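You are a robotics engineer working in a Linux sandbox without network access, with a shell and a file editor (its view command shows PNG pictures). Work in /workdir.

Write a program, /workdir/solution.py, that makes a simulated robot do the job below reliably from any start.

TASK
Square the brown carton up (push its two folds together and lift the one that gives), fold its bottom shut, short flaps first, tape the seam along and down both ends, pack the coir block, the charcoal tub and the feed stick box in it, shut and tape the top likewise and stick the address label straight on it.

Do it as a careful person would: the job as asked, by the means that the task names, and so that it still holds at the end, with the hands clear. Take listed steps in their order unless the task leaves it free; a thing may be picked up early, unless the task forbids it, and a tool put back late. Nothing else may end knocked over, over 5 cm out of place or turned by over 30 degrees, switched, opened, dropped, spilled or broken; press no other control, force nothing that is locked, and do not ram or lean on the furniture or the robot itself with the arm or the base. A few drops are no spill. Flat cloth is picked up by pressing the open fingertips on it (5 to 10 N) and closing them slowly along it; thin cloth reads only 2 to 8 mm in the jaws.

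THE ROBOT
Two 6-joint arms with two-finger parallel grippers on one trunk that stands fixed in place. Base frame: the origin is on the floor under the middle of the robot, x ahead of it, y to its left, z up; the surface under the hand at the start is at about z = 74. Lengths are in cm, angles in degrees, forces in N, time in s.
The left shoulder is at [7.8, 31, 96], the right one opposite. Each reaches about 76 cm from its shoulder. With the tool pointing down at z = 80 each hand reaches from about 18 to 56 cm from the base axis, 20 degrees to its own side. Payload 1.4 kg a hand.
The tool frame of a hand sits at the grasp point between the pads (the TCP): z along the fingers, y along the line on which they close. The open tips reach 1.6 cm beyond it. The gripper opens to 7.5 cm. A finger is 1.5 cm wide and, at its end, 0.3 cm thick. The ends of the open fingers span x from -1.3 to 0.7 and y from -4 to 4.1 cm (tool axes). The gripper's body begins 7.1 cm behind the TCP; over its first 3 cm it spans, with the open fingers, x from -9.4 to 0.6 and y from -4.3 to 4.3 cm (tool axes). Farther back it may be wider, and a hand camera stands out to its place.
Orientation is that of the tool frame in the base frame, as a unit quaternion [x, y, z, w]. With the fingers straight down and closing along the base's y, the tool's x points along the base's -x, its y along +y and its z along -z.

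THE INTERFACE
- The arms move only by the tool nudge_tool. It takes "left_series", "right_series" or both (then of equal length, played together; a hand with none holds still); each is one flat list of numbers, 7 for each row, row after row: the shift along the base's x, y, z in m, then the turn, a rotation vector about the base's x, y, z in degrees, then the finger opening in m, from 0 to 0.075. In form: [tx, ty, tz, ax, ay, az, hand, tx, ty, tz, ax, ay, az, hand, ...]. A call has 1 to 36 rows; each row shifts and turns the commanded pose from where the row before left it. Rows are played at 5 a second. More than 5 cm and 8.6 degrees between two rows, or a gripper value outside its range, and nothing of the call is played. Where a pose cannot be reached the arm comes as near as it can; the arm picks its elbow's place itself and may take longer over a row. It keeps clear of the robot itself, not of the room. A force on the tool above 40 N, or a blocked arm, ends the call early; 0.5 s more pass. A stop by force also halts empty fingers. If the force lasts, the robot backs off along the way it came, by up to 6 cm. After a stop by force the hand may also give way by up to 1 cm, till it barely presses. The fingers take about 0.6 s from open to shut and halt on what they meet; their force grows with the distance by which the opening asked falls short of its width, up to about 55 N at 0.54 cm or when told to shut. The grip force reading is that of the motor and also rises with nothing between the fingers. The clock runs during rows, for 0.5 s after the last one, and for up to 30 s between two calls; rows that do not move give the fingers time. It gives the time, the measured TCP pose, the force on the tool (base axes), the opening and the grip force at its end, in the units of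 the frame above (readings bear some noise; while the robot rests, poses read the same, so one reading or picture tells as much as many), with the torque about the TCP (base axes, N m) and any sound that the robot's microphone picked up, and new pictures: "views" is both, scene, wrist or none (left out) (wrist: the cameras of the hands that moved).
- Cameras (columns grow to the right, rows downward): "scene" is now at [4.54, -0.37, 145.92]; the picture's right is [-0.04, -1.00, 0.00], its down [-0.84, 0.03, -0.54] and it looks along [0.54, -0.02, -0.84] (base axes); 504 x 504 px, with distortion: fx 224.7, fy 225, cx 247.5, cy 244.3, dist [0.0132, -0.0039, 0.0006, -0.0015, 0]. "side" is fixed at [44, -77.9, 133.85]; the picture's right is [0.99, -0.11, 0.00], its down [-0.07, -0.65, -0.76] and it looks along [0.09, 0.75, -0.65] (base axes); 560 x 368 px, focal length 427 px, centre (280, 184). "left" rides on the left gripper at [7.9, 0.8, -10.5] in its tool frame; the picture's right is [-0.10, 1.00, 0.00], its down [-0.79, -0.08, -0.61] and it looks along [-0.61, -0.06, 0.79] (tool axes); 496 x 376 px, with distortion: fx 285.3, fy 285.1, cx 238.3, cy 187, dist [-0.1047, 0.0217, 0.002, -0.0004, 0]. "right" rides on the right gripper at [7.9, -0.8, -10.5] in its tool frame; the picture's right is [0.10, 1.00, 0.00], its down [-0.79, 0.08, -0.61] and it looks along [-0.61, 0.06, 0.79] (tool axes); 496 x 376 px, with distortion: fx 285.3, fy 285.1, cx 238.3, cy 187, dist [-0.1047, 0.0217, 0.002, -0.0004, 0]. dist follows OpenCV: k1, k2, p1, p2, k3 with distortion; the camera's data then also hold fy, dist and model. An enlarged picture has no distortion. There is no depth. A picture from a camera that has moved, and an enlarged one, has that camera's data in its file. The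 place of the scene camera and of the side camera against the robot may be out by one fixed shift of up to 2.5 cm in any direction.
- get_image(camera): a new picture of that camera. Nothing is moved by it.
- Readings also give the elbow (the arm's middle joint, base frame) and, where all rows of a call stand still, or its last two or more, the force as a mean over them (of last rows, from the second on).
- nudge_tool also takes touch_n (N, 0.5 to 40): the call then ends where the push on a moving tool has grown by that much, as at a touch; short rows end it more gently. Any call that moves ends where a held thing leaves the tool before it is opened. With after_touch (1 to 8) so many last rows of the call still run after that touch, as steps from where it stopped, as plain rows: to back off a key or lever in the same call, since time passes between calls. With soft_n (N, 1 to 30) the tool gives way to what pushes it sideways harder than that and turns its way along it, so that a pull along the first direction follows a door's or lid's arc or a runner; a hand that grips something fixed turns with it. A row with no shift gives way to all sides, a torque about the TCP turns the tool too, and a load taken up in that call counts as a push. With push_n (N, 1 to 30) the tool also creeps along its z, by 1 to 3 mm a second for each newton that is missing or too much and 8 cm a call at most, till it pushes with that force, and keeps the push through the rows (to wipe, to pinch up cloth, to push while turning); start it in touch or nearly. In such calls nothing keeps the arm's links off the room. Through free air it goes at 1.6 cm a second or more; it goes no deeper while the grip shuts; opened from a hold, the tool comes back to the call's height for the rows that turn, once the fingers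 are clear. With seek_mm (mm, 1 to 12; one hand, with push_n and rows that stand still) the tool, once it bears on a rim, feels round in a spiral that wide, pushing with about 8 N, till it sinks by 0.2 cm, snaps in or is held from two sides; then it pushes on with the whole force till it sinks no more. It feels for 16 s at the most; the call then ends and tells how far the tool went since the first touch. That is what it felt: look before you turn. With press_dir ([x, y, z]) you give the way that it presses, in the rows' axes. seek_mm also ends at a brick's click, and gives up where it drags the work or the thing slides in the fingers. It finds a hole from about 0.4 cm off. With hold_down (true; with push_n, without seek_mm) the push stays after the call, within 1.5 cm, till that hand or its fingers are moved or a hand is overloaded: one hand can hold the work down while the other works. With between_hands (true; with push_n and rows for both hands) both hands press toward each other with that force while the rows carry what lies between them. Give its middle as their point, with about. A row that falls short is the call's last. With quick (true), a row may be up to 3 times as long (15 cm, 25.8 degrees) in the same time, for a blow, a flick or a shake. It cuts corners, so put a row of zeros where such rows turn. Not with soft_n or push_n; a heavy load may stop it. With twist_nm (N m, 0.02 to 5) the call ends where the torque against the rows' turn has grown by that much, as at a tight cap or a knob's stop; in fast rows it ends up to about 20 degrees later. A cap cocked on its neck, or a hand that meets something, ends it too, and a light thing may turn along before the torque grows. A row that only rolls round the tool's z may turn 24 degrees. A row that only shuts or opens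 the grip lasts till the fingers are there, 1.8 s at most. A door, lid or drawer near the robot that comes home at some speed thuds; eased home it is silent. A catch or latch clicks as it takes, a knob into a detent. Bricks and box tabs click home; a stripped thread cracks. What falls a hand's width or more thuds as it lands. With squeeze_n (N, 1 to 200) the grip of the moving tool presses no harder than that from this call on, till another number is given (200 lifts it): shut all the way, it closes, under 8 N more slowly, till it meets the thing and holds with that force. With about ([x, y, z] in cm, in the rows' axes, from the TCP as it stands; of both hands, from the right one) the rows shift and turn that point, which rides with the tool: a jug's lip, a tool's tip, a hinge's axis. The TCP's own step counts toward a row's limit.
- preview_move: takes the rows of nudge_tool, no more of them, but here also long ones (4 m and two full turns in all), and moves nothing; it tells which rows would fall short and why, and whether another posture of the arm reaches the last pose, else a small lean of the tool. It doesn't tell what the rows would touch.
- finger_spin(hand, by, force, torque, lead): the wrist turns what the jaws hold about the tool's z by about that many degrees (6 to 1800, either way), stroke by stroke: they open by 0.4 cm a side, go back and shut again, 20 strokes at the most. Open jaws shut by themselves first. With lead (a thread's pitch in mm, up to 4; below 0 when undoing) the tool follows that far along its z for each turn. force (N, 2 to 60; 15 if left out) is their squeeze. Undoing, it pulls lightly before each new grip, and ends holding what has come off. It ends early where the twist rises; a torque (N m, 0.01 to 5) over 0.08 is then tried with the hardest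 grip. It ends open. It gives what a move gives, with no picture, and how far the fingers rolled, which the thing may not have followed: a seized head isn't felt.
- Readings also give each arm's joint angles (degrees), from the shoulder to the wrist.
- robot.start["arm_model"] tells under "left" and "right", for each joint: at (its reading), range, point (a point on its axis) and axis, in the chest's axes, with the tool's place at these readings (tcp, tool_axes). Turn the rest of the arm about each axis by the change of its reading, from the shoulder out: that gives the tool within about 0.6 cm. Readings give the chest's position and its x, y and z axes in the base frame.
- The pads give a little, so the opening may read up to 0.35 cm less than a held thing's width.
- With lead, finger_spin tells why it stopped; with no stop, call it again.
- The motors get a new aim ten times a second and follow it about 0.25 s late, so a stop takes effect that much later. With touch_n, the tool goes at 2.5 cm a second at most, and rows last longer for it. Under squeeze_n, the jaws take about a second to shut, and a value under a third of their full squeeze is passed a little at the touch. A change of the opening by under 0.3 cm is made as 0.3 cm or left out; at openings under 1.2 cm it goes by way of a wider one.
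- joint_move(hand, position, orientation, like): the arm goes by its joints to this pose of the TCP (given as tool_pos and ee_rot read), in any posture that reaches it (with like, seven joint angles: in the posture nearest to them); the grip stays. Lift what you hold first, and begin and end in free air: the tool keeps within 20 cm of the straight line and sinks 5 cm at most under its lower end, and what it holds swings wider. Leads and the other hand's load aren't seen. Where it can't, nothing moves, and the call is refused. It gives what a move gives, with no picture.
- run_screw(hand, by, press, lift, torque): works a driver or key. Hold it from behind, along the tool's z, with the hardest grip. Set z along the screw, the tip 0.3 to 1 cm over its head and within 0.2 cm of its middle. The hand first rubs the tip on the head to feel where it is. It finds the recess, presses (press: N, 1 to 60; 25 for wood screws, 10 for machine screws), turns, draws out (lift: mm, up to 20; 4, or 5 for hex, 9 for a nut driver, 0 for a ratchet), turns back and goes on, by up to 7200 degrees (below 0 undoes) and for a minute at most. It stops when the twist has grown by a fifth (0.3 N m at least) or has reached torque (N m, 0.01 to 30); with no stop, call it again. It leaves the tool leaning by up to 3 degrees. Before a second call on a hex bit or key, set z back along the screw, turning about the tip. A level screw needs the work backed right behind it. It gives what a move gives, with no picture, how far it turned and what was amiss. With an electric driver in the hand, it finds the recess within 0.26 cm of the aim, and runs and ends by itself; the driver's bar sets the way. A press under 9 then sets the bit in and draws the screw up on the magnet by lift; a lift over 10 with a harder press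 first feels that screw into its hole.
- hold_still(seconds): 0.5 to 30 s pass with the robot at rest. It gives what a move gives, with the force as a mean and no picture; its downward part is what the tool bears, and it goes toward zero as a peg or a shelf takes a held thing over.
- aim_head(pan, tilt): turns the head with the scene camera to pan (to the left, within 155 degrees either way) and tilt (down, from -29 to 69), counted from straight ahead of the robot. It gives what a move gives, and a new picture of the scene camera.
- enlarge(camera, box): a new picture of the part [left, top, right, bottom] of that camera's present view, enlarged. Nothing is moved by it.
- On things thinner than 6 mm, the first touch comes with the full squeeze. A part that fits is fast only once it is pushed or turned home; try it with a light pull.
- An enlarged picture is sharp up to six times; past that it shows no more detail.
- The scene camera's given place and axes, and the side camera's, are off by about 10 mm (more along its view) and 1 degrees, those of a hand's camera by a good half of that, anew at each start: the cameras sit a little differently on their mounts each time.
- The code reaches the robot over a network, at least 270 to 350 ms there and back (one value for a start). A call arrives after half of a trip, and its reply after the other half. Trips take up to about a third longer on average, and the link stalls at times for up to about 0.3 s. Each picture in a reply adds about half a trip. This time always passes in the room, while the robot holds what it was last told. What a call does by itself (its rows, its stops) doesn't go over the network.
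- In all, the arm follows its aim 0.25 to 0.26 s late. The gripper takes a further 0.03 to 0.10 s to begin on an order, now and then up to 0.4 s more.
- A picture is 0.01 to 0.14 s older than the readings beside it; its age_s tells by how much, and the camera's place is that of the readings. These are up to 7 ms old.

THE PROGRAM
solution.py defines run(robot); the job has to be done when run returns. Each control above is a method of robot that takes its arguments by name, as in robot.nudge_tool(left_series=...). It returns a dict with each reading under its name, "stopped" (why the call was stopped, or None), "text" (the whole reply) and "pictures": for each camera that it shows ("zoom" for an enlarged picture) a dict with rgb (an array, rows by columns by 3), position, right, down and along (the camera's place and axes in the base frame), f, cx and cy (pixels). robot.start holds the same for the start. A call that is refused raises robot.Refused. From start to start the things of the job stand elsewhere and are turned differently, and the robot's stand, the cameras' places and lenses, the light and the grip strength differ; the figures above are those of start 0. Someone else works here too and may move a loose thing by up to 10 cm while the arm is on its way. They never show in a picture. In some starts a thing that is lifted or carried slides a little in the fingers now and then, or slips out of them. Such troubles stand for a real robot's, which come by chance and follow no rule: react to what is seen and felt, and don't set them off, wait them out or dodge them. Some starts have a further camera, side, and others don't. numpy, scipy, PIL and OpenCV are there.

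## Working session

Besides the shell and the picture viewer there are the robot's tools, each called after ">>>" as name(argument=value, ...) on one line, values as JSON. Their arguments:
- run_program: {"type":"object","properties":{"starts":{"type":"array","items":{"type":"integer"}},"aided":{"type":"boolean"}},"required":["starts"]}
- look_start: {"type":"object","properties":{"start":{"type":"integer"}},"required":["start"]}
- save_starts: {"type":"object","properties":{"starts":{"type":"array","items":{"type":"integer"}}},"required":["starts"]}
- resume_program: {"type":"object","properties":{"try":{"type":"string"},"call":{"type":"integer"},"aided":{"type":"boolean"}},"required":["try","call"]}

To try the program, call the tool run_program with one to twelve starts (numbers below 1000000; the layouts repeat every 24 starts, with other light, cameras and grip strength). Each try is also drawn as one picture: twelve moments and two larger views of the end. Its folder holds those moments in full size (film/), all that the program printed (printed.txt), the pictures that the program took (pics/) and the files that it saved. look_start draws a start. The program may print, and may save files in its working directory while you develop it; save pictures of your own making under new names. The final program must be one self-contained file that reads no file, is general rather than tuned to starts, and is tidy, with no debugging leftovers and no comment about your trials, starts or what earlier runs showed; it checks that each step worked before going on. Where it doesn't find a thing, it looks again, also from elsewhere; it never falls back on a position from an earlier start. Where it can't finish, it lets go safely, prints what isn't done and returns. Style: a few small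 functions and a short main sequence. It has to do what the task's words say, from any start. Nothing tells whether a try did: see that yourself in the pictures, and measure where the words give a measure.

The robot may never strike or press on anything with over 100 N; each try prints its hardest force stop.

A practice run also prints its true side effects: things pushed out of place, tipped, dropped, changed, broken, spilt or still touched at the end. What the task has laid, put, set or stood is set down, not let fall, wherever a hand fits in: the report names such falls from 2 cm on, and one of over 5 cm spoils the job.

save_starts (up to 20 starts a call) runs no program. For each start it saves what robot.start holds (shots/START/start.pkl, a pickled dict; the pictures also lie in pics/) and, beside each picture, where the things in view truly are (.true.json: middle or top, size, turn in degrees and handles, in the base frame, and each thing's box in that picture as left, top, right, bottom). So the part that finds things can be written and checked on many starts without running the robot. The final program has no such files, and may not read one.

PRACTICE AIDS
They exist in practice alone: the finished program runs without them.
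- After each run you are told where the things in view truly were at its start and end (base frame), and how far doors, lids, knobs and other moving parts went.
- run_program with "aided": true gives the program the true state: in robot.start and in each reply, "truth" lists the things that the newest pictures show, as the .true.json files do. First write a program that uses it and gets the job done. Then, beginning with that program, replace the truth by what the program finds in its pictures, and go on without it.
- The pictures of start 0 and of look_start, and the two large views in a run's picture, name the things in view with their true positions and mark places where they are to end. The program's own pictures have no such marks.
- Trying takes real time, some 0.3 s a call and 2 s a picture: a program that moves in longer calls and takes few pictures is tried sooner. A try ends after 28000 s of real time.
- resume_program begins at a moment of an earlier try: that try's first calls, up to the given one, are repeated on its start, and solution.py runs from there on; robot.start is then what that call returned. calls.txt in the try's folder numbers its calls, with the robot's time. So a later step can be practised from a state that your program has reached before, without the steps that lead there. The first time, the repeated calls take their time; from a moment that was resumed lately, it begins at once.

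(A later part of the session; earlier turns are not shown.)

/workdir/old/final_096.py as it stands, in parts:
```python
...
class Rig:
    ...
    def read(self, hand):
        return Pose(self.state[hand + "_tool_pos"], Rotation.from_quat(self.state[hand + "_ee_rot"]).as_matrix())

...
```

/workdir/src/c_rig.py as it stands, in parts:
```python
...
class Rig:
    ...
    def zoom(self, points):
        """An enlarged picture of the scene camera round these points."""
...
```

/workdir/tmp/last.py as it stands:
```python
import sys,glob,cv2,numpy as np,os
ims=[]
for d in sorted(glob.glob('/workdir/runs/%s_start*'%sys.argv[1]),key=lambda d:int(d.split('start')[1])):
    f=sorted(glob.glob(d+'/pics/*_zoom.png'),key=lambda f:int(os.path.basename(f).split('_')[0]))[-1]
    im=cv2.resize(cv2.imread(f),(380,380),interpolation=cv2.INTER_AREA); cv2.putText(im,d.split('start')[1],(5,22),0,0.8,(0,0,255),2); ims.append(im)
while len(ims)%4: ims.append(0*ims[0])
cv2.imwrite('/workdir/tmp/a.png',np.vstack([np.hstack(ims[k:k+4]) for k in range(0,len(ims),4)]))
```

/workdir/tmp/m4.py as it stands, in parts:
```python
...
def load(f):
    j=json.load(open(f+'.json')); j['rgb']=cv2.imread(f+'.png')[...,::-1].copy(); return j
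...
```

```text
truly, at the start (base frame, cm): brown carton middle [42.1, -14.2, 74.2], turned -82.0 degrees; coir block middle [32.2, 3.7, 75.8], turned 1.0 degrees; brown carton inside top [37.7, -14.9, 81.8], turned -82.0 degrees; charcoal tub middle [33.3, 14.2, 76.8], turned 145.0 degrees; feed stick box middle [47.4, 9.9, 75.5], turned 81.0 degrees; address label middle [57.1, 3.8, 81.5], turned -99.0 degrees; brown carton left bottom flap middle [33.2, -12.0, 74.8], turned to 0.0 degrees (shut 90.0, open 0.0); brown carton front bottom flap middle [33.3, -15.5, 74.2], turned to 0.0 degrees (shut 90.0, open 0.0); brown carton left wall middle [41.6, -10.7, 74.8], turned to 2.0 degrees (shut 90.0, open 0.0); brown carton back bottom flap middle [35.5, -30.3, 75.1], turned to 0.0 degrees (shut 90.0, open 0.0); brown carton back wall middle [44.3, -29.1, 75.1], turned to 178.0 degrees (shut 90.0, open 0.0); brown carton left top flap middle [50.0, -9.5, 74.8], turned to 0.0 degrees (shut 90.0, open 0.0); brown carton front top flap middle [50.9, -12.9, 74.2], turned to 0.0 degrees (shut 90.0, open 0.0); brown carton back top flap middle [53.0, -27.8, 75.1], turned to 0.0 degrees (shut 90.0, open 0.0); label feeder middle [59.7, 3.4, 77.7], turned -99.0 degrees; green tape gun middle [45.5, -51.7, 76.9], turned 1.0 degrees
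truly, at the end (base frame, cm): brown carton middle [50.1, -20.8, 79.2], turned -60.0 degrees; coir block middle [48.3, -23.3, 76.4], turned -60.0 degrees; brown carton inside top [43.4, -24.6, 74.8], turned -60.0 degrees; charcoal tub middle [41.9, -24.5, 77.1], turned -92.0 degrees; feed stick box middle [45.6, -31.1, 76.2], turned 118.0 degrees; address label middle [46.2, -22.8, 84.5], turned -150.0 degrees; green tape gun middle [45.0, -51.9, 76.9], turned 0.0 degrees; brown carton back wall middle [36.8, -28.5, 79.2], turned to 90.2 degrees (shut 90.0, open 0.0); brown carton back top flap middle [40.1, -26.6, 84.3], turned to 90.2 degrees (shut 90.0, open 0.0); brown carton right top flap middle [47.1, -31.0, 83.9], turned to 90.0 degrees (shut 90.0, open 0.0); brown carton right wall middle [49.0, -34.3, 79.2], turned to 89.8 degrees (shut 90.0, open 0.0); brown carton back bottom flap middle [40.1, -26.6, 74.2], turned to 90.0 degrees (shut 90.0, open 0.0)
truly, parts that move: brown carton left bottom flap turns from 90 (shut) to 0 (open) degrees: 0 at the start, 0 to 146.7 on the way, 89.7 at the end; brown carton front bottom flap turns from 90 (shut) to 0 (open) degrees: 0 at the start, -2.3 to 90.4 on the way, 90 at the end; brown carton left wall turns from 90 (shut) to 0 (open) degrees: 2 at the start, 2 to 135 on the way, 89.8 at the end; brown carton back bottom flap turns from 90 (shut) to 0 (open) degrees: 0 at the start, -18.1 to 90.4 on the way, 90 at the end; brown carton back wall turns from 90 (shut) to 0 (open) degrees: 178 at the start, 45 to 178 on the way, 90.2 at the end; brown carton left top flap turns from 90 (shut) to 0 (open) degrees: 0 at the start, 0 to 148.9 on the way, 90.3 at the end; brown carton front top flap turns from 90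 (shut) to 0 (open) degrees: 0 at the start, -1.6 to 90.3 on the way, 90.3 at the end; brown carton back top flap turns from 90 (shut) to 0 (open) degrees: 0 at the start, -1.6 to 90.3 on the way, 90.2 at the end
The parcel is packed, taped and labelled.

start 188: the program ran to its end; ended at 2267 s after 682 calls; force stops 0; side effects: none; picture: runs/096_start188/film.png
truly, at the start (base frame, cm): brown carton middle [45.2, -15.0, 74.2], turned -74.0 degrees; coir block middle [43.3, 3.8, 75.8], turned -6.0 degrees; brown carton inside top [40.9, -16.2, 81.8], turned -74.0 degrees; charcoal tub middle [42.6, 12.6, 76.8], turned -132.0 degrees; feed stick box middle [53.7, 10.2, 75.5], turned -98.0 degrees; address label middle [63.4, 8.7, 81.5], turned -89.0 degrees; brown carton front bottom flap middle [36.6, -17.3, 74.2], turned to 0.0 degrees (shut 90.0, open 0.0); brown carton left bottom flap middle [36.1, -13.9, 74.8], turned to 0.0 degrees (shut 90.0, open 0.0); brown carton back bottom flap middle [40.7, -31.8, 75.1], turned to 0.0 degrees (shut 90.0, open 0.0); brown carton left wall middle [44.3, -11.6, 74.8], turned to 2.0 degrees (shut 90.0, open 0.0); brown carton right bottom flap middle [42.0, -35.1, 74.4], turned to -0.0 degrees (shut 90.0, open 0.0); brown carton back wall middle [49.2, -29.4, 75.1], turned to 178.0 degrees (shut 90.0, open 0.0); brown carton right wall middle [50.2, -32.8, 74.4], turned to 2.0 degrees (shut 90.0, open 0.0); brown carton left top flap middle [52.4, -9.3, 74.8], turned to 0.0 degrees (shut 90.0, open 0.0); brown carton front top flap middle [53.8, -12.6, 74.2], turned to 0.0 degrees (shut 90.0, open 0.0); brown carton back top flap middle [57.8, -27.0, 75.1], turned to 0.0 degrees (shut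 90.0, open 0.0)
truly, at the end (base frame, cm): brown carton middle [53.1, -14.8, 79.2], turned -57.0 degrees; coir block middle [51.2, -17.5, 76.5], turned -57.0 degrees; brown carton inside top [46.7, -19.0, 74.8], turned -57.0 degrees; charcoal tub middle [45.4, -19.2, 77.1], turned 0.0 degrees; address label middle [47.0, -17.8, 84.5], turned -148.0 degrees; brown carton back wall middle [40.6, -23.7, 79.2], turned to 92.6 degrees (shut 90.0, open 0.0); brown carton back top flap middle [43.8, -21.6, 84.3], turned to 90.2 degrees (shut 90.0, open 0.0)
truly, parts that move: brown carton front bottom flap turns from 90 (shut) to 0 (open) degrees: 0 at the start, -1.5 to 90.3 on the way, 90 at the end; brown carton left bottom flap turns from 90 (shut) to 0 (open) degrees: 0 at the start, 0 to 146.5 on the way, 89.7 at the end; brown carton back bottom flap turns from 90 (shut) to 0 (open) degrees: 0 at the start, -19.2 to 90.3 on the way, 90 at the end; brown carton left wall turns from 90 (shut) to 0 (open) degrees: 2 at the start, 2 to 135 on the way, 87.4 at the end; brown carton right bottom flap turns from 90 (shut) to 0 (open) degrees: -0 at the start, -6.3 to 150.7 on the way, 89.7 at the end; brown carton back wall turns from 90 (shut) to 0 (open) degrees: 178 at the start, 45 to 178 on the way, 92.6 at the end; brown carton right wall turns from 90 (shut) to 0 (open) degrees: 2 at the start, 2 to 135 on the way, 87.4 at the end; brown carton left top flap turns from 90 (shut) to 0 (open) degrees: 0 at the start, 0 to 148.5 on the way, 90 at the end
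Trouble: the hand met something on its way to the feed stick box.
The parcel is packed, taped and labelled.

start 190: the program ran to its end; ended at 2083 s after 629 calls; force stops 0; side effects: none; picture: runs/096_start190/film.png
truly, at the start (base frame, cm): brown carton middle [40.2, -21.0, 74.2], turned -83.0 degrees; coir block middle [35.2, -0.3, 75.8], turned 81.0 degrees; brown carton inside top [35.8, -21.5, 81.8], turned -83.0 degrees; charcoal tub middle [37.1, 10.2, 76.8], turned -89.0 degrees; feed stick box middle [46.3, -1.5, 75.5], turned 116.0 degrees; address label middle [60.4, -0.5, 81.5], turned -102.0 degrees; brown carton back bottom flap middle [33.1, -36.9, 75.1], turned to 0.0 degrees (shut 90.0, open 0.0); brown carton back wall middle [41.9, -35.8, 75.1], turned to 178.0 degrees (shut 90.0, open 0.0); brown carton front bottom flap middle [31.4, -22.0, 74.2], turned to 0.0 degrees (shut 90.0, open 0.0); brown carton left bottom flap middle [31.4, -18.4, 74.8], turned to 0.0 degrees (shut 90.0, open 0.0); brown carton left wall middle [39.8, -17.5, 74.8], turned to 2.0 degrees (shut 90.0, open 0.0); brown carton back top flap middle [50.7, -34.8, 75.1], turned to 0.0 degrees (shut 90.0, open 0.0); brown carton front top flap middle [49.0, -19.9, 74.2], turned to 0.0 degrees (shut 90.0, open 0.0); brown carton left top flap middle [48.2, -16.5, 74.8], turned to 0.0 degrees (shut 90.0, open 0.0); green tape gun middle [50.2, -55.0, 76.9], turned 15.0 degrees
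truly, at the end (base frame, cm): brown carton middle [50.2, -20.1, 79.2], turned -62.0 degrees; coir block middle [48.0, -22.2, 76.5], turned -63.0 degrees; brown carton inside top [43.4, -23.7, 74.8], turned -62.0 degrees; charcoal tub middle [42.0, -23.8, 77.1], turned -98.0 degrees; feed stick box middle [45.1, -30.2, 76.2], turned 118.0 degrees; address label middle [45.7, -22.4, 84.5], turned -151.0 degrees; green tape gun middle [48.6, -55.6, 76.9], turned 26.0 degrees; brown carton back wall middle [36.9, -27.9, 79.2], turned to 92.6 degrees (shut 90.0, open 0.0); brown carton back top flap middle [40.3, -26.1, 84.3], turned to 90.2 degrees (shut 90.0, open 0.0); brown carton right top flap middle [46.9, -30.6, 83.9], turned to 90.0 degrees (shut 90.0, open 0.0); brown carton right wall middle [48.8, -33.9, 79.2], turned to 87.4 degrees (shut 90.0, open 0.0); brown carton back bottom flap middle [40.3, -26.1, 74.2], turned to 90.0 degrees (shut 90.0, open 0.0)
truly, parts that move: brown carton back bottom flap turns from 90 (shut) to 0 (open) degrees: 0 at the start, -17.7 to 90.3 on the way, 90 at the end; brown carton back wall turns from 90 (shut) to 0 (open) degrees: 178 at the start, 45 to 178 on the way, 92.6 at the end; brown carton front bottom flap turns from 90 (shut) to 0 (open) degrees: 0 at the start, -3.6 to 90.3 on the way, 90 at the end; brown carton left bottom flap turns from 90 (shut) to 0 (open) degrees: 0 at the start, -0.4 to 146.8 on the way, 89.7 at the end; brown carton left wall turns from 90 (shut) to 0 (open) degrees: 2 at the start, 2 to 135 on the way, 87.4 at the end; brown carton back top flap turns from 90 (shut) to 0 (open) degrees: 0 at the start, -1 to 90.3 on the way, 90.2 at the end; brown carton front top flap turns from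 90 (shut) to 0 (open) degrees: 0 at the start, -0.7 to 90.3 on the way, 90.3 at the end; brown carton left top flap turns from 90 (shut) to 0 (open) degrees: 0 at the start, -25.7 to 148 on the way, 90 at the end
The parcel is packed, taped and labelled.
```

```bash
cd /workdir; grep -v "DRY: load" /tmp/all.out | grep -v "step 16 ok troubles 0" | head; python tmp/last.py 096; cat src/k_tape.py
```

```text
# ---------------------------------------------------------------- the tape gun

GUN_WEIGHT, GUN_MIDDLE = 4.5, vec(2.5, 0, 2.7)
GUN_BALLS = np.array([(*(ROLL + 2.9 * heading(a)), 2.9) for a in range(0, 360, 45)]
                     + [(x, -1.7, 3, 1.6) for x in (-14, -11.5, -9, -6.5, -4)]
                     + [(14.2, -5.1, z, 1.25) for z in (1.2, 3, 4.6)] + [(12.5, -3, z, 0.8) for z in (0.8, 3, 5)])


def gun_grip(tilt, along, side, lean=0):
    """The tool pose on the gun's handle; side is 1 with the hand's camera towards the roll, else -1."""
    return Pose((along, -1.7, 2.6), rot(X, lean) @ tool_axes(vec(sin(tilt), 0, -cos(tilt)), X * side))


TAPING_GRIP = gun_grip(10, -4.8, 1)


def grip_rooms(job, gun, grip):
    """The margins of the open right hand beside the gun's roll, on the lying gun and above it."""
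    boxes = job.space.boxes([GUN])
    yield Boxes(KINDS[GUN].boxes[:4]).gaps(carried(grip, hand_balls(5))).min() - 1
    yield job.space.room("right", gun @ grip, boxes, 5) + 1
    yield job.space.room("right", gun @ grip + Z * 8, boxes, 5)


def take_gun(job, grip):
    pick_up(job, "right", GUN, job.places[GUN], grip, GUN_BALLS, 2.2, 5, 200)


def leave_gun(job, place):
    rig, pose = job.rig, place @ job.held["right"][1]
    job.space.travel("right", pose + Z * 4, speed=3)
    rig.feel("right", [pose + Z * 0.2], 0.7, 14)
    rig.set_grip("right", 5)
    job.release("right")
    job.put(GUN, place)
    rig.move({"right": pose + Z * 8}, speed=2)
    job.park("right")
    locate(job, GUN, radius=20)


def move_gun(job, places):
    """Carries the gun to the first of these places that can be reached."""
    locate(job, GUN)
    grips = [grip for grip in product(range(-10, 31, 10), (-5, -6.5, -8), (-1, 1), (0, -14, 14, -24, 24))
             if min(grip_rooms(job, job.places[GUN], gun_grip(*grip))) > 0.2]
    rooms = lambda o: chain(grip_rooms(job, places[o[0]], gun_grip(*o[1:4])),
                            grip_rooms(job, job.places[GUN], gun_grip(*o[1:])))
    cost = lambda o: o[0] / len(places) + abs(o[1] - 10) / 60 - (o[2] + 5) / 6 + abs(o[4]) / 15
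    options = [(place, *grip) for place in range(len(places)) for grip in grips]
    place, *grip = job.space.best(options, rooms, "move the tape gun", cost, enough=1.5)
    take_gun(job, gun_grip(*grip))
    job.hold("right", GUN, gun_grip(*grip[:3]), GUN_BALLS)
    leave_gun(job, places[place])


def lay_gun_ready(job):
    """Lays the gun aside, turned so that the hand can take it the way round that taping needs."""
    if GUN in job.turned and min(grip_rooms(job, job.places[GUN], TAPING_GRIP)) > 0.5:
        return
    roll, things = job.homes[GUN] @ ROLL, job.space.boxes([GUN, "table"])
    gap = lambda place: things.gaps(carried(place, GUN_BALLS)).min()
    places = [placed(vec(x, y, roll[2]), rot(Z, yaw), ROLL) for x, y, yaw in product(
        np.arange(job.edge + 8, roll[0] + 1, 2), range(-62, -47, 2), (35, 42, 50, 60))]
    places = [place for place in places if gap(place) > 1.5 and min(grip_rooms(job, place, TAPING_GRIP)) > 1.2]
    move_gun(job, sorted(places, key=lambda place: norm(place @ ROLL - (41, -59, 77)) - min(gap(place), 8))[:40])
    job.turned.add(GUN)


def put_gun_back(job):
    homes = [job.homes[GUN] @ Pose(shift, rot(Z, yaw)) for yaw in (0, 12, -12) for shift in (0 * X, -1.5 * X, Y - X)]
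    for attempt in range(4):
        off, turn = job.places[GUN].gap(job.homes[GUN])
        if off < 3 and turn < 20:
            return
        try:
            move_gun(job, homes)
        except NoWay:
            lay_gun_ready(job)
    raise Failed("the tape gun is not back in its place")


# ---------------------------------------------------------------- taping

def seam_frame(carton, end):
    """The middle of the shut end's outer face, with y along the seam to the left and z up."""
    middle = carton.middle() + carton.pose.axes[:, 0] * end * (HEIGHT / 2 + CARD)
    return level(*middle[:2], carton.stance()[2], middle[2])


def gun_pose(seam, along, height, lean):
    """The tool pose that puts the roller there, the handle leaning ahead of it."""
    down, ahead = seam.axes @ vec(0, -sin(lean), -cos(lean)), seam.axes @ vec(0, cos(lean), -sin(lean))
    return placed(seam @ vec(0, along, height), np.column_stack([down, -ahead, cross(ahead, down)]), ROLLER) @ TAPING_GRIP


class Strip:
    """A strip of tape being laid; `aim` is the seam as the hand has to follow it to keep the roller on it."""

    def __init__(self, job, seam):
        self.job, self.rig, self.seam, self.aim = job, job.rig, seam, seam

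    def poses(self, points):
        """What to aim at for each point (along, height, lean, push along, push up) of the roller's way."""
        held, press = TAPING_GRIP.inverse(), self.job.press
        return [press("right", press("right", gun_pose(self.aim, *point[:3]), Z * GUN_WEIGHT, held @ GUN_MIDDLE),
                      self.aim.axes @ vec(0, *point[3:]), held @ ROLLER) for point in points]

    def roll(self, *points, speed=0.8):
        """Leads the roller through these points and gives what was heard."""
        self.rig.move({"right": self.poses(points)}, speed=speed, rest=2)
        return self.rig.state["text"]

    def roller(self):
        return self.aim.inverse() @ (self.rig.pose("right") @ (TAPING_GRIP.inverse() @ ROLLER))

    def centre(self):
        """Steers by what the head sees: the seam's dark line, and the edge between the roller's black end and its tape."""
        middle, across = vec(0, self.roller()[1], max(self.roller()[2], 1.2)), np.arange(-7, 4, 0.05)
        view = self.rig.zoom(around_point(self.seam @ middle, 7))
        tint = tints(cv2.GaussianBlur(view.rgb, (0, 0), 1)) - view.grey
        lines = lambda points: view.pixels(self.seam @ (np.array(points)[:, None] + across[:, None] * X))
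        cuts = lambda points: [sample(tint[..., k], lines(points)) for k in (0, 2)]
        facing = unit((self.seam.inverse() @ view.camera.pos - middle) * (0, 1, 1))
        red, bright = np.mean(cuts([middle + 1.2 * rot(X, turn) @ facing for turn in range(-30, 31, 15)]), axis=1)
        edge = max(range(36, 162), key=lambda k: (red + bright)[k + 4] - (red + bright)[k - 4])
        if red[edge + 7] - red[edge - 7] > 0.2 and min(bright[edge - 34], bright[edge + 7]) - bright[edge - 7] > 0.4:
            self.aim -= self.seam.axes[:, 0] * np.clip(across[edge] + 2.6, -2, 2)
        red, bright = cuts([Y * along for along in np.clip(middle[1] + np.arange(1.5, 6.1, 0.5), -10.5, 10.5)])
        beside = lambda values: np.minimum(np.roll(values, 8, 1), np.roll(values, -8, 1))
        dip = np.median((beside(bright) - bright) * (beside(red) > 0.1), axis=0) * (abs(across) < 3)
        if dip.max() > 0.7:
            self.aim, self.seam = (frame + frame.axes[:, 0] * across[dip.argmax()] for frame in (self.aim, self.seam))

    def up_first_wall(self):
        """Rolls up the first wall till the roller is felt to slip over the edge."""
        self.roll((-15, 2.5, -25, 0, 0), speed=2)
        self.centre()
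        self.roll((-15, -4.8, -25, 0, 0), speed=2)
        start = self.roll((-14, -4.8, -25, 0, 0), (-12.5, -4.8, -25, 5, 0), speed=0.5)
        if " rip" not in start + self.roll((self.roller()[1], -3.2, -25, 4.2, 0)):
            raise Failed("the tape did not stick on the first wall")
        wall, sounds = self.roller()[1], ""
        for height in np.arange(-2.5, 4, 0.7):
            sounds += self.roll((wall, height, -25, 4.2, 0))
            if self.roller()[1] > wall + 1:
                self.aim += self.seam.axes @ vec(0.5, 0, height - 0.5)
                return sounds + self.roll((wall + 1, 1.2, -25, 1, -7))
        raise Failed("the tape gun did not get over the first edge")

    def along_top(self, *points):
        sounds = ""
        for along, lean, push in points:
            self.centre()
            sounds += self.roll((along, 1.2, lean, 1, -push))
        return sounds

    def over_last_edge(self):
        """Rolls on till the roller is felt to spring off the edge, and a little way down the last wall."""
        self.centre()
        sounds = self.roll((8.5, min(1.2, self.roller()[2] + 0.2), 45, 1, -6))
        self.aim += Z * (self.roller()[2] - 0.4)
        lead = lambda along: self.roller() @ vec(0, 1, -1) - along
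        before = lead(8.5)
        for along in np.arange(9.2, 12.8, 0.7):
            sounds += self.roll((along, 0.7, 45, 1, -6))
            if lead(along) > before + 1.3:
                break
        self.wall = along + 0.8
        return sounds + self.roll((self.wall, -1.7, 53, -1, 0))

    def down_last_wall(self):
        """Rolls half way down the wall and tells whether the tape was heard to unroll there."""
        sounds = self.roll((self.wall, -2, 53, -4.5, 0), (self.wall, -3.7, 53, -4.5, 0))
        whole = "snap" not in sounds
        return (sounds + self.roll((self.wall, -5.3, 53, -4.5, 0))).count(" rip") > 1 and whole

    def cut(self):
        """Tilts the gun till its blade meets the wall, and draws it off."""
        for lean in (35, 25, 15):
            if "snap" in self.roll((self.wall, -5.3, lean, -4.5, 0)):
                break
        self.roll((self.wall + 2.5, -5.3, lean, 0, 0))


def bear_down(job, pose, asked, force):
    """The left fingertips press down at about this pose, and harder until they feel the force."""
    for attempt in range(6):
        job.rig.move({"left": job.press("left", pose, -Z * asked)}, speed=0.6, rest=3)
        missing = force - job.rig.force("left")[2]
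        if missing < 3:
            return
        if attempt and missing > force - 6:
            break
        asked += min(0.9 * missing, 12)
    raise Failed("the left hand found no hold on the carton")


def hold_flaps(job, seam, end):
    """The open left hand presses both long flaps shut ahead of the gun; its fingertips slide a little as they do."""
    space, shut = job.space, job.around(job.carton.changed(flaps={(wall, end): 90 for wall in LONG}))
    gun = space.balls("right", gun_pose(seam, 0, 1.2, 0))
    turns = tips_first(rot(X, -lean) @ tool_axes(-Z, Y * side) for lean in range(10, 70, 5) for side in (1, -1))
    pose = lambda axes, height, slid=0: touching(seam @ vec(0, 7.4 + slid, height), seam.axes @ axes, Z, OPEN)

    def rooms(axes):
        yield space.room("left", pose(axes, 0, 1.1), shut, OPEN, gun, (pose(axes, 0, 1.1) @ TIP, 6))
        yield space.room("left", pose(axes, 6.5), space.boxes(), OPEN)
    choice = space.best(turns, rooms, "hold the flaps", lambda axes: 2.3 * abs(axes[1, 2] + sin(35)))
    space.travel("left", pose(choice, 6.5), width=OPEN)
    met = 4.5 if min(job.carton.flaps[wall, end] for wall in LONG) < 55 else 0.3
    job.rig.move({"left": [job.press("left", pose(choice, height), -Z * 22 * max(0, 1 - height / met))
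                           for height in (5, 4, 3, 2, 1, 0.3)]}, speed=0.6)
    bear_down(job, pose(choice, 0), 22, 20)
    job.expect(job.carton.changed(flaps={(wall, end): 90 for wall in LONG}))
    return pose(choice, 0)


def hold_carton(job, strip):
    """The left fingertips press on the far flap, clear of the gun's way over the last edge."""
    space, boxes, seam = job.space, job.space.boxes(), strip.seam
    way = [(0, 1.2, 0, 1, -10), (4, 1.2, 20, 1, -10), (8.5, 1.2, 45, 1, -6), (12.5, 1.2, 46, 1, -6),
           (13.3, -1.5, 54, -1, 0), (13.3, -5.5, 54, -4.5, 0)]
    gun = np.vstack([space.balls("right", gun_pose(seam, *point[:3])) for point in way])
    turns = [axes for axes in tips_first(tool_turns(72, 12)) if axes[:, 2] @ seam.axes[:, 0] < 0.1]
    pose = lambda o: touching(seam @ vec(5.6, o[1], 0), o[0], Z)

    def rooms(o):
        yield space.room("left", pose(o), boxes, SHUT, gun, (pose(o) @ TIP, 6))
        yield 0 if job.rig.in_the_way(job.press("left", pose(o), -Z * 28), strip.poses(way)) else 9
    choice = space.best(product(turns, (2, 7)), rooms, "hold the carton", lambda o: 2 + 2 * o[0][2, 2], enough=1.5)
    space.travel("left", pose(choice) + Z * 2.5, width=SHUT)
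    bear_down(job, pose(choice), 16, 23)
    return pose(choice)


def lift_off(job, pose):
    job.rig.move({"left": [pose, pose + Z * 3]}, speed=1)


def tape_shows(job, seam):
    """Whether the tape's colour or gloss shows all along the seam, and whether it does down the left wall."""
    top = np.array([(0, along, 0) for along in np.arange(-10, 10.1, 1.25)])
    tail = np.array([(0, LENGTH / 2 + CARD, -depth) for depth in np.arange(1.5, 4.1, 0.5)])
    view = job.rig.zoom(around_point(seam.pos, 15))
    rgb = cv2.GaussianBlur(view.rgb, (0, 0), 1.5)
    colour = lambda line: np.column_stack([sample(part, view.pixels(seam @ line)) for part in cv2.split(rgb)])

    def unlike_card(line):
        card = (tints(colour(line - 4.5 * X)) + tints(colour(line + 4.5 * X))) / 2
        red, yellow, bright = (np.array([tints(colour(line - X)), tints(colour(line + X))]) - card).T
        return (2 * red.clip(0) + abs(yellow) + bright.clip(0)).min(1)
    dazzling = colour(top)[:, 0] > 248
    return all((unlike_card(top) > 0.12) | dazzling), unlike_card(tail).mean() > 0.08


def tape_seam(job, end):
    shift_to(job, taping_place(job.place), 2.2, 3.5)
    locate(job, GUN)
    lay_gun_ready(job)
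    take_gun(job, TAPING_GRIP)
    seam = seam_frame(job.carton, end)
    job.space.travel("right", gun_pose(seam, -16, -5, -22))
    confirm_carton(job)
    held = hold_flaps(job, seam, end)
    see_carton(job, shut=end)
    strip = Strip(job, seam_frame(job.carton, end))
    sounds = strip.up_first_wall() + strip.along_top((-8, -12, 10), (-4, 0, 10), (0, 0, 10))
    lift_off(job, held)
    held = hold_carton(job, strip)
    sounds += strip.along_top((4, 20, 10)) + strip.over_last_edge()
    tail_heard = strip.down_last_wall()
    strip.cut()
    lift_off(job, held)
    job.park("left")
    leave_gun(job, job.places[GUN])
    see_carton(job)
    top_seen, tail_seen = tape_shows(job, seam_frame(job.carton, end))
    job.strips_heard[end] += "snap" not in sounds and tail_heard
    if job.strips_heard[end] < 2 and ("snap" in sounds or not top_seen or not (tail_seen or tail_heard)):
        raise Failed("the tape has a gap")
    job.taped.add(end)
    job.seen = job.carton.changed(flaps={(wall, end): 90 for wall in LONG + SHORT})
    job.expect(job.seen)
```

View /workdir/tmp/a.png

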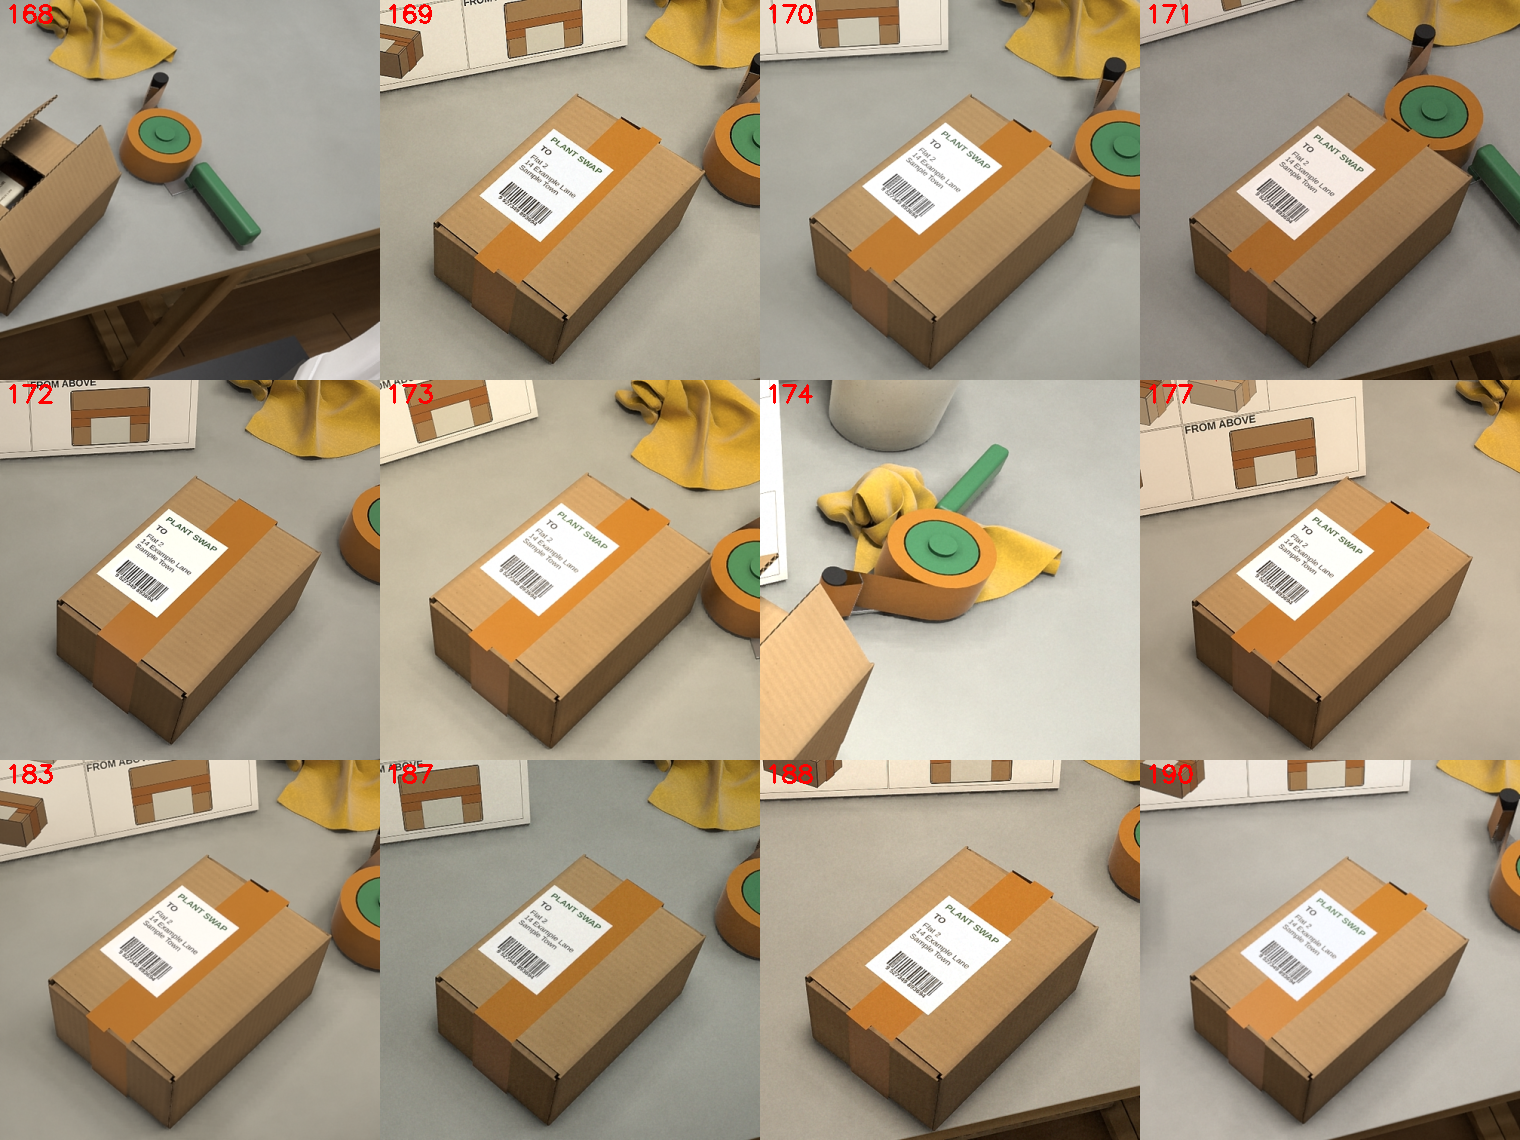

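View /workdir/runs/096_start174/film.png

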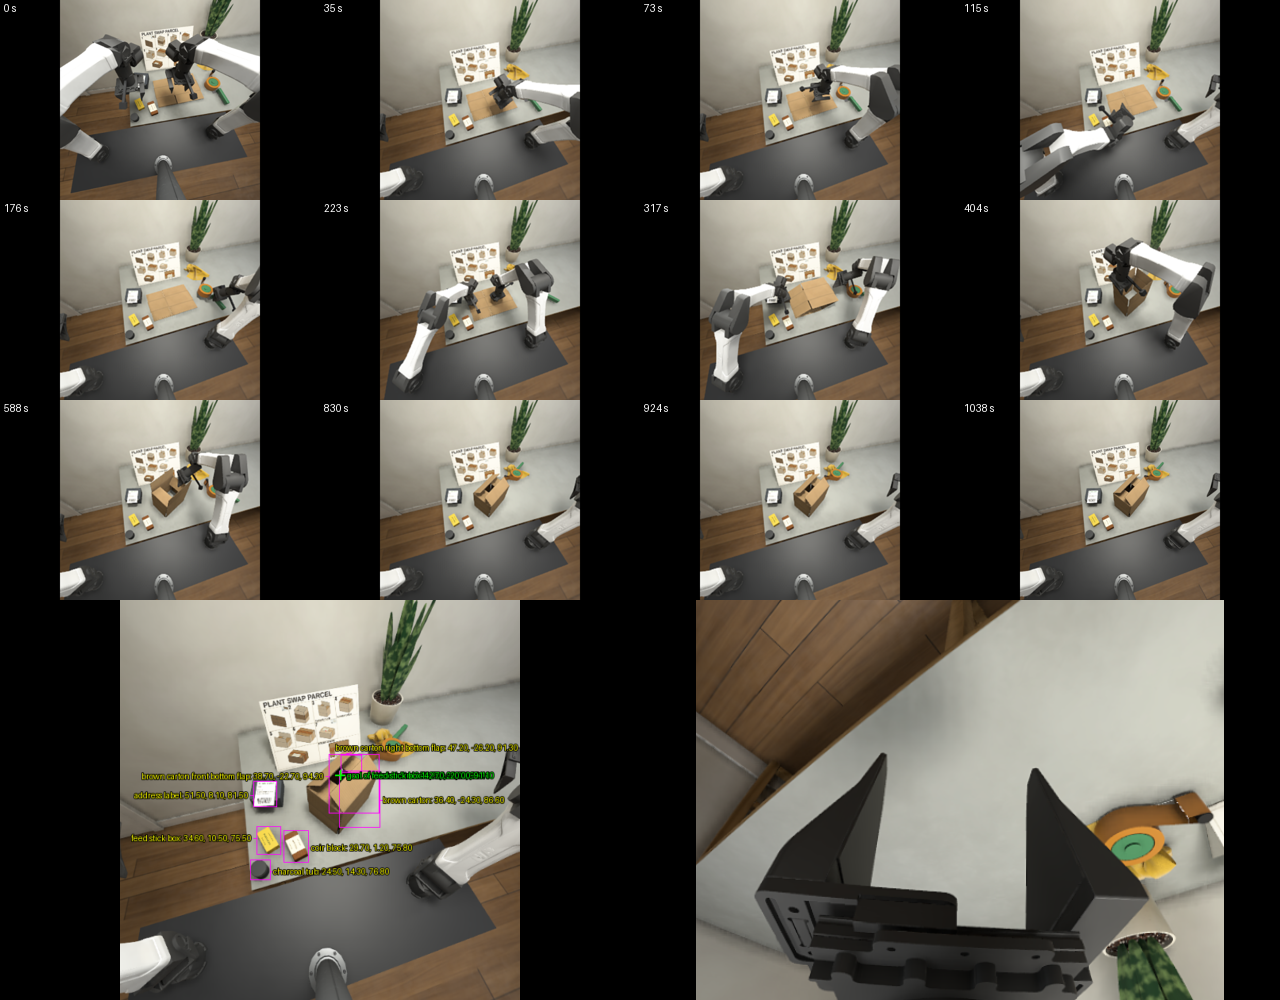

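```bash
cd /workdir && sed -n '/^def fold_short_flaps/,$p' src/j_flaps.py; ls runs/096_start174/pics | tail -3; cat > tmp/g174.py <<'E'
import glob,json,numpy as np,cv2
g={'__name__':'sol'}; exec(open('old/final_096.py').read(),g); globals().update({k:v for k,v in g.items() if k[0]!='_'})
f=sorted(glob.glob('runs/096_start174/pics/*zoom*.json'))[-1]; j=json.load(open(f)); print(f,{k:v for k,v in j.items()})
pos,r,d,a=[np.array(j[k]) for k in('position','right','down','along')]
im=cv2.imread(f[:-4]+'png'); k=im.shape[0]/380
for n,(u,v,z) in dict(roll=(182,166,79.6),roller=(74,197,79.8),handle=(240,72,78.6)).items():
    ray=a+r*(u*k-j['cx'])/j['f']+d*(v*k-j['cy'])/j['f']; print(n,(pos+ray*(z-pos[2])/ray[2]).round(1))
E
python tmp/g174.py
```

```text
def fold_short_flaps(job, end):
    turn_to(job, 180 + 90 * end)
    flaps = [(wall, end) for wall in SHORT]
    least = lambda: min(job.carton.flaps[flap] for flap in flaps)
    for flap in flaps:
        if job.carton.flaps[flap] < 12:
            shift_to(job, job.place, 3.5, 10)
            crease(job, flap, (55, 50, 45, 40))
    if least() < 38:
        shift_to(job, job.place, 3.5, 6)
    if 12 <= least() < 38:
        push_flaps(job, SHORT, end)
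    for flap in flaps * 2:
        if 38 <= job.carton.flaps[flap] < 78:
            overbend(job, flap)
    if least() < 70:
        raise Failed("a short flap stands too high")


def fold_long_flaps(job, end):
    turn_to(job, 180 + 90 * end)
    shift_to(job, job.place, 3.5, 10)
    flaps = [(wall, end) for wall in LONG]
    least = lambda: min(job.carton.flaps[flap] for flap in flaps)
    for flap in flaps:
        if job.carton.flaps[flap] < 22:
            crease(job, flap, (82, 78, 74, 70))
    if 22 <= least() < 38:
        push_flaps(job, LONG, end)
    if least() < 34:
        raise Failed("a long flap stands too high")
429_zoom.png
430_zoom.json
430_zoom.png
runs/096_start174/pics/430_zoom.json {'position': [4.08, -2.34, 145.78], 'right': [-0.26, -0.9656, 0.0], 'down': [-0.8198, 0.2208, -0.5285], 'along': [0.5103, -0.1374, -0.849], 'f': 1240.3, 'cx': -242.6, 'cy': 521.9, 'age_s': 0.034}
roll [ 60.  -54.5  79.6]
roller [ 58.7 -42.5  79.8]
handle [ 72.  -67.8  78.6]
```

```bash
cd /workdir && sed -n '1,/^def fold_short_flaps/p' src/j_flaps.py; python - <<'E'
import glob,re,cv2,numpy as np
L=open('runs/096_start168/calls.txt').read().split('\n'); print(len(L)); 
P=sorted(glob.glob('runs/096_start168/pics/*zoom.png'),key=lambda f:int(f.split('/')[-1].split('_')[0]))
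n=len(P); sel=P[n-110:n-80]
ims=[]
for f in sel:
    im=cv2.resize(cv2.imread(f),(250,250)); cv2.putText(im,f.split('/')[-1][:4],(2,14),0,.5,(0,0,255),1); ims.append(im)
cv2.imwrite('tmp/a.png',np.vstack([np.hstack(ims[i:i+6]) for i in range(0,30,6)]))
E
```

```text
# ---------------------------------------------------------------- folding the flaps

def crease(job, flap, angles):
    """Pinches one flap and bends it to the first of these angles that the hand can follow it to."""
    rig, space, carton = job.rig, job.space, job.carton
    start, sprung = carton.flaps[flap], lambda angle: max(0, 0.52 * angle)
    alongs, skews = ((9.5, 8, 5, 0), range(-90, 91, 10)) if flap[0] in LONG else ((4, 2, 0, -2), range(-40, 41, 10))
    at = lambda angle: carton.changed(flaps={flap: angle})
    grip = lambda o, angle: flap_grip(at(angle), flap, 6, o[2] * np.sign(o[3]), *o[3:])
    itself, others = Boxes([carton.panels()[flap]]), job.around(carton, without=[flap])

    def rooms(o):
        for angle in np.linspace(o[1], start, 8):
            yield space.room(o[0], grip(o, angle), others, 0.3, touch=(grip(o, angle).pos, 2.5))
        yield itself.gaps(carried(grip(o, start), PALM)).min()
        yield itself.gaps(carried(drawn_back(grip(o, start), 4.5), hand_balls(SHUT))).min() + 1
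        for angle, back in product((start, sprung(o[1])), (4.5, 2)):
            yield space.room(o[0], drawn_back(grip(o, angle), back), others, 3) + 0.5
    choice = space.best(product(SIDE, angles, alongs, skews, (1, -1)), rooms, "fold a flap",
                        lambda o: (angles[0] - o[1]) / 20 + abs(o[3]) / 150, enough=1.5)
    hand, most = choice[:2]
    job.park(other_hand(hand))
    space.travel(hand, drawn_back(grip(choice, start), 4.5), width=3)
    confirm_carton(job)
    rig.move({hand: grip(choice, start)}, speed=1.5)
    job.pinch(hand)
    rig.move({hand: [grip(choice, angle) for angle in np.linspace(start, most, 9)[1:]]}, speed=1.2, rest=2)
    rig.move({hand: [grip(choice, angle) for angle in np.linspace(most, sprung(most), 4)[1:]]}, speed=1.2)
    rig.set_grip(hand, 2)
    rig.move({hand: drawn_back(grip(choice, sprung(most)), 4.5)}, speed=1.5)
    job.expect(at(sprung(most) - 1))
    see_carton(job)


def push_flaps(job, walls, end):
    """Both hands push two facing flaps in at once, so that the carton stays where it is."""
    rig, space, carton = job.rig, job.space, job.carton
    if walls == LONG:
        walls = sorted(LONG, key=lambda wall: -carton.wall(wall).axes[0, 2])
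    aside, most, force = (0, 108, 0) if walls == SHORT else (1.3, 95, 9)
    spots = list(product((6, 5), (0, -3, 3))) if walls == SHORT else [(5.3, 0)]
    flaps = {hand: (wall, end) for hand, wall in zip(SIDE, walls)}
    at = lambda angle: carton.changed(flaps={flap: angle for flap in flaps.values()})
    start, turns = min(carton.flaps[flap] for flap in flaps.values()), {}

    def tip(hand, angle, turn, gap=0):
        axes, (depth, across) = turn
        point = carton.flap(*flaps[hand], angle) @ vec(depth, 0, CARD + 0.25 + gap)
        return placed(point + carton.pose.axes @ vec(0, SIDE[hand] * aside, across), axes, TIP)
    for hand in ("right", "left"):
        fence = Pose(carton.middle(), carton.pose.axes) @ Pose(-Y * SIDE[hand] * 10), vec(30, 10, 15)
        keys = [(angle, job.around(at(angle), more=[fence])) for angle in np.linspace(most - 8, start - 15, 6)]
        rooms = lambda turn: (space.room(hand, tip(hand, angle, turn), boxes, SHUT,
                                         touch=(tip(hand, angle, turn) @ TIP, 4)) for angle, boxes in keys)
        turns[hand] = space.best(product(tool_turns(80, 10), spots), rooms, "push a flap in",
                                 lambda turn: 1 + turn[0][2, 2] + (abs(turn[1][1]) - turn[1][0]) / 8, 1.5, -0.2)
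        spots = [turns[hand][1]]
    for hand in SIDE:
        space.travel(hand, tip(hand, start - 15, turns[hand], 0.4), width=SHUT)
    confirm_carton(job)
    push = lambda hand, angle: job.press(hand, tip(hand, angle, turns[hand]), carton.flap(*flaps[hand], angle).axes[:, 2]
                                         * np.interp(angle, (start, most), (0, -force)))
    rig.move({hand: [push(hand, angle) for angle in np.linspace(start - 10, most, 15)] for hand in SIDE}, speed=0.8, rest=4)
    rig.move({hand: [tip(hand, angle, turns[hand]) for angle in np.linspace(most, 30, 6)] for hand in SIDE}, speed=1.5)
    job.expect(at(0.6 * most - 11))
    see_carton(job)


def overbend(job, flap):
    """Squeezes a short flap down against its own wall, so that it springs back to about level."""
    rig, space, carton = job.rig, job.space, job.carton
    up, out = carton.pose.axes[:, 0] * flap[1], carton.wall(flap[0]).axes[:, 2]
    across, depth, span, most = cross(up, out), 3.3, 5.3, 146

    def way(o):
        """Down with the outer fingertip well clear of the wall, then in until it is beside it."""
        _, tilt, lean, side, along = o
        axes = rot(across, lean) @ rot(out, tilt) @ tool_axes(-up, across * side)
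        inner = TIP - Y * np.sign(axes[:, 1] @ out) * span / cos(lean) / 2
        passed = span * sin(lean) / cos(lean) - 1
        return [placed(carton.flap(*flap).pos + across * along - out * inward + up * height, axes, inner)
                for inward, height in (*zip(repeat(3.5), np.linspace(4.5, passed, 4)), (4.1, -1.6), (4.7, -depth))]
    others = job.around(carton, without=[flap, flap[0]])
    choice = space.best(product(SIDE, range(-40, 41, 8), range(0, 26, 5), (1, -1), (-4, -2, 0, 2, 4)),
                        lambda o: (space.room(o[0], pose, others, span) for pose in way(o)[::-1]),
                        "overbend a short flap", lambda o: abs(o[1]) / 80 + o[2] / 30 + abs(o[4]) / 10, enough=1.5)
    hand, lean, poses = choice[0], choice[2], way(choice)
    job.park(other_hand(hand))
    space.travel(hand, poses[0], width=span / cos(lean))
    confirm_carton(job)
    if not rig.feel(hand, poses, 0.8, 18):
        raise Failed("the fingers did not get past the wall's edge")
    rig.set_grip(hand, ((depth * sin(180 - most) + CARD) / cos(180 - most) + CARD) / cos(lean), rest=4, squeeze_n=16)
    rig.wait(15)
    rig.set_grip(hand, span / cos(lean), squeeze_n=200)
    rig.move({hand: poses[::-1]}, speed=1.5)
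    job.expect(carton.changed(flaps={flap: 90}))
    see_carton(job)


def fold_short_flaps(job, end):
709
```

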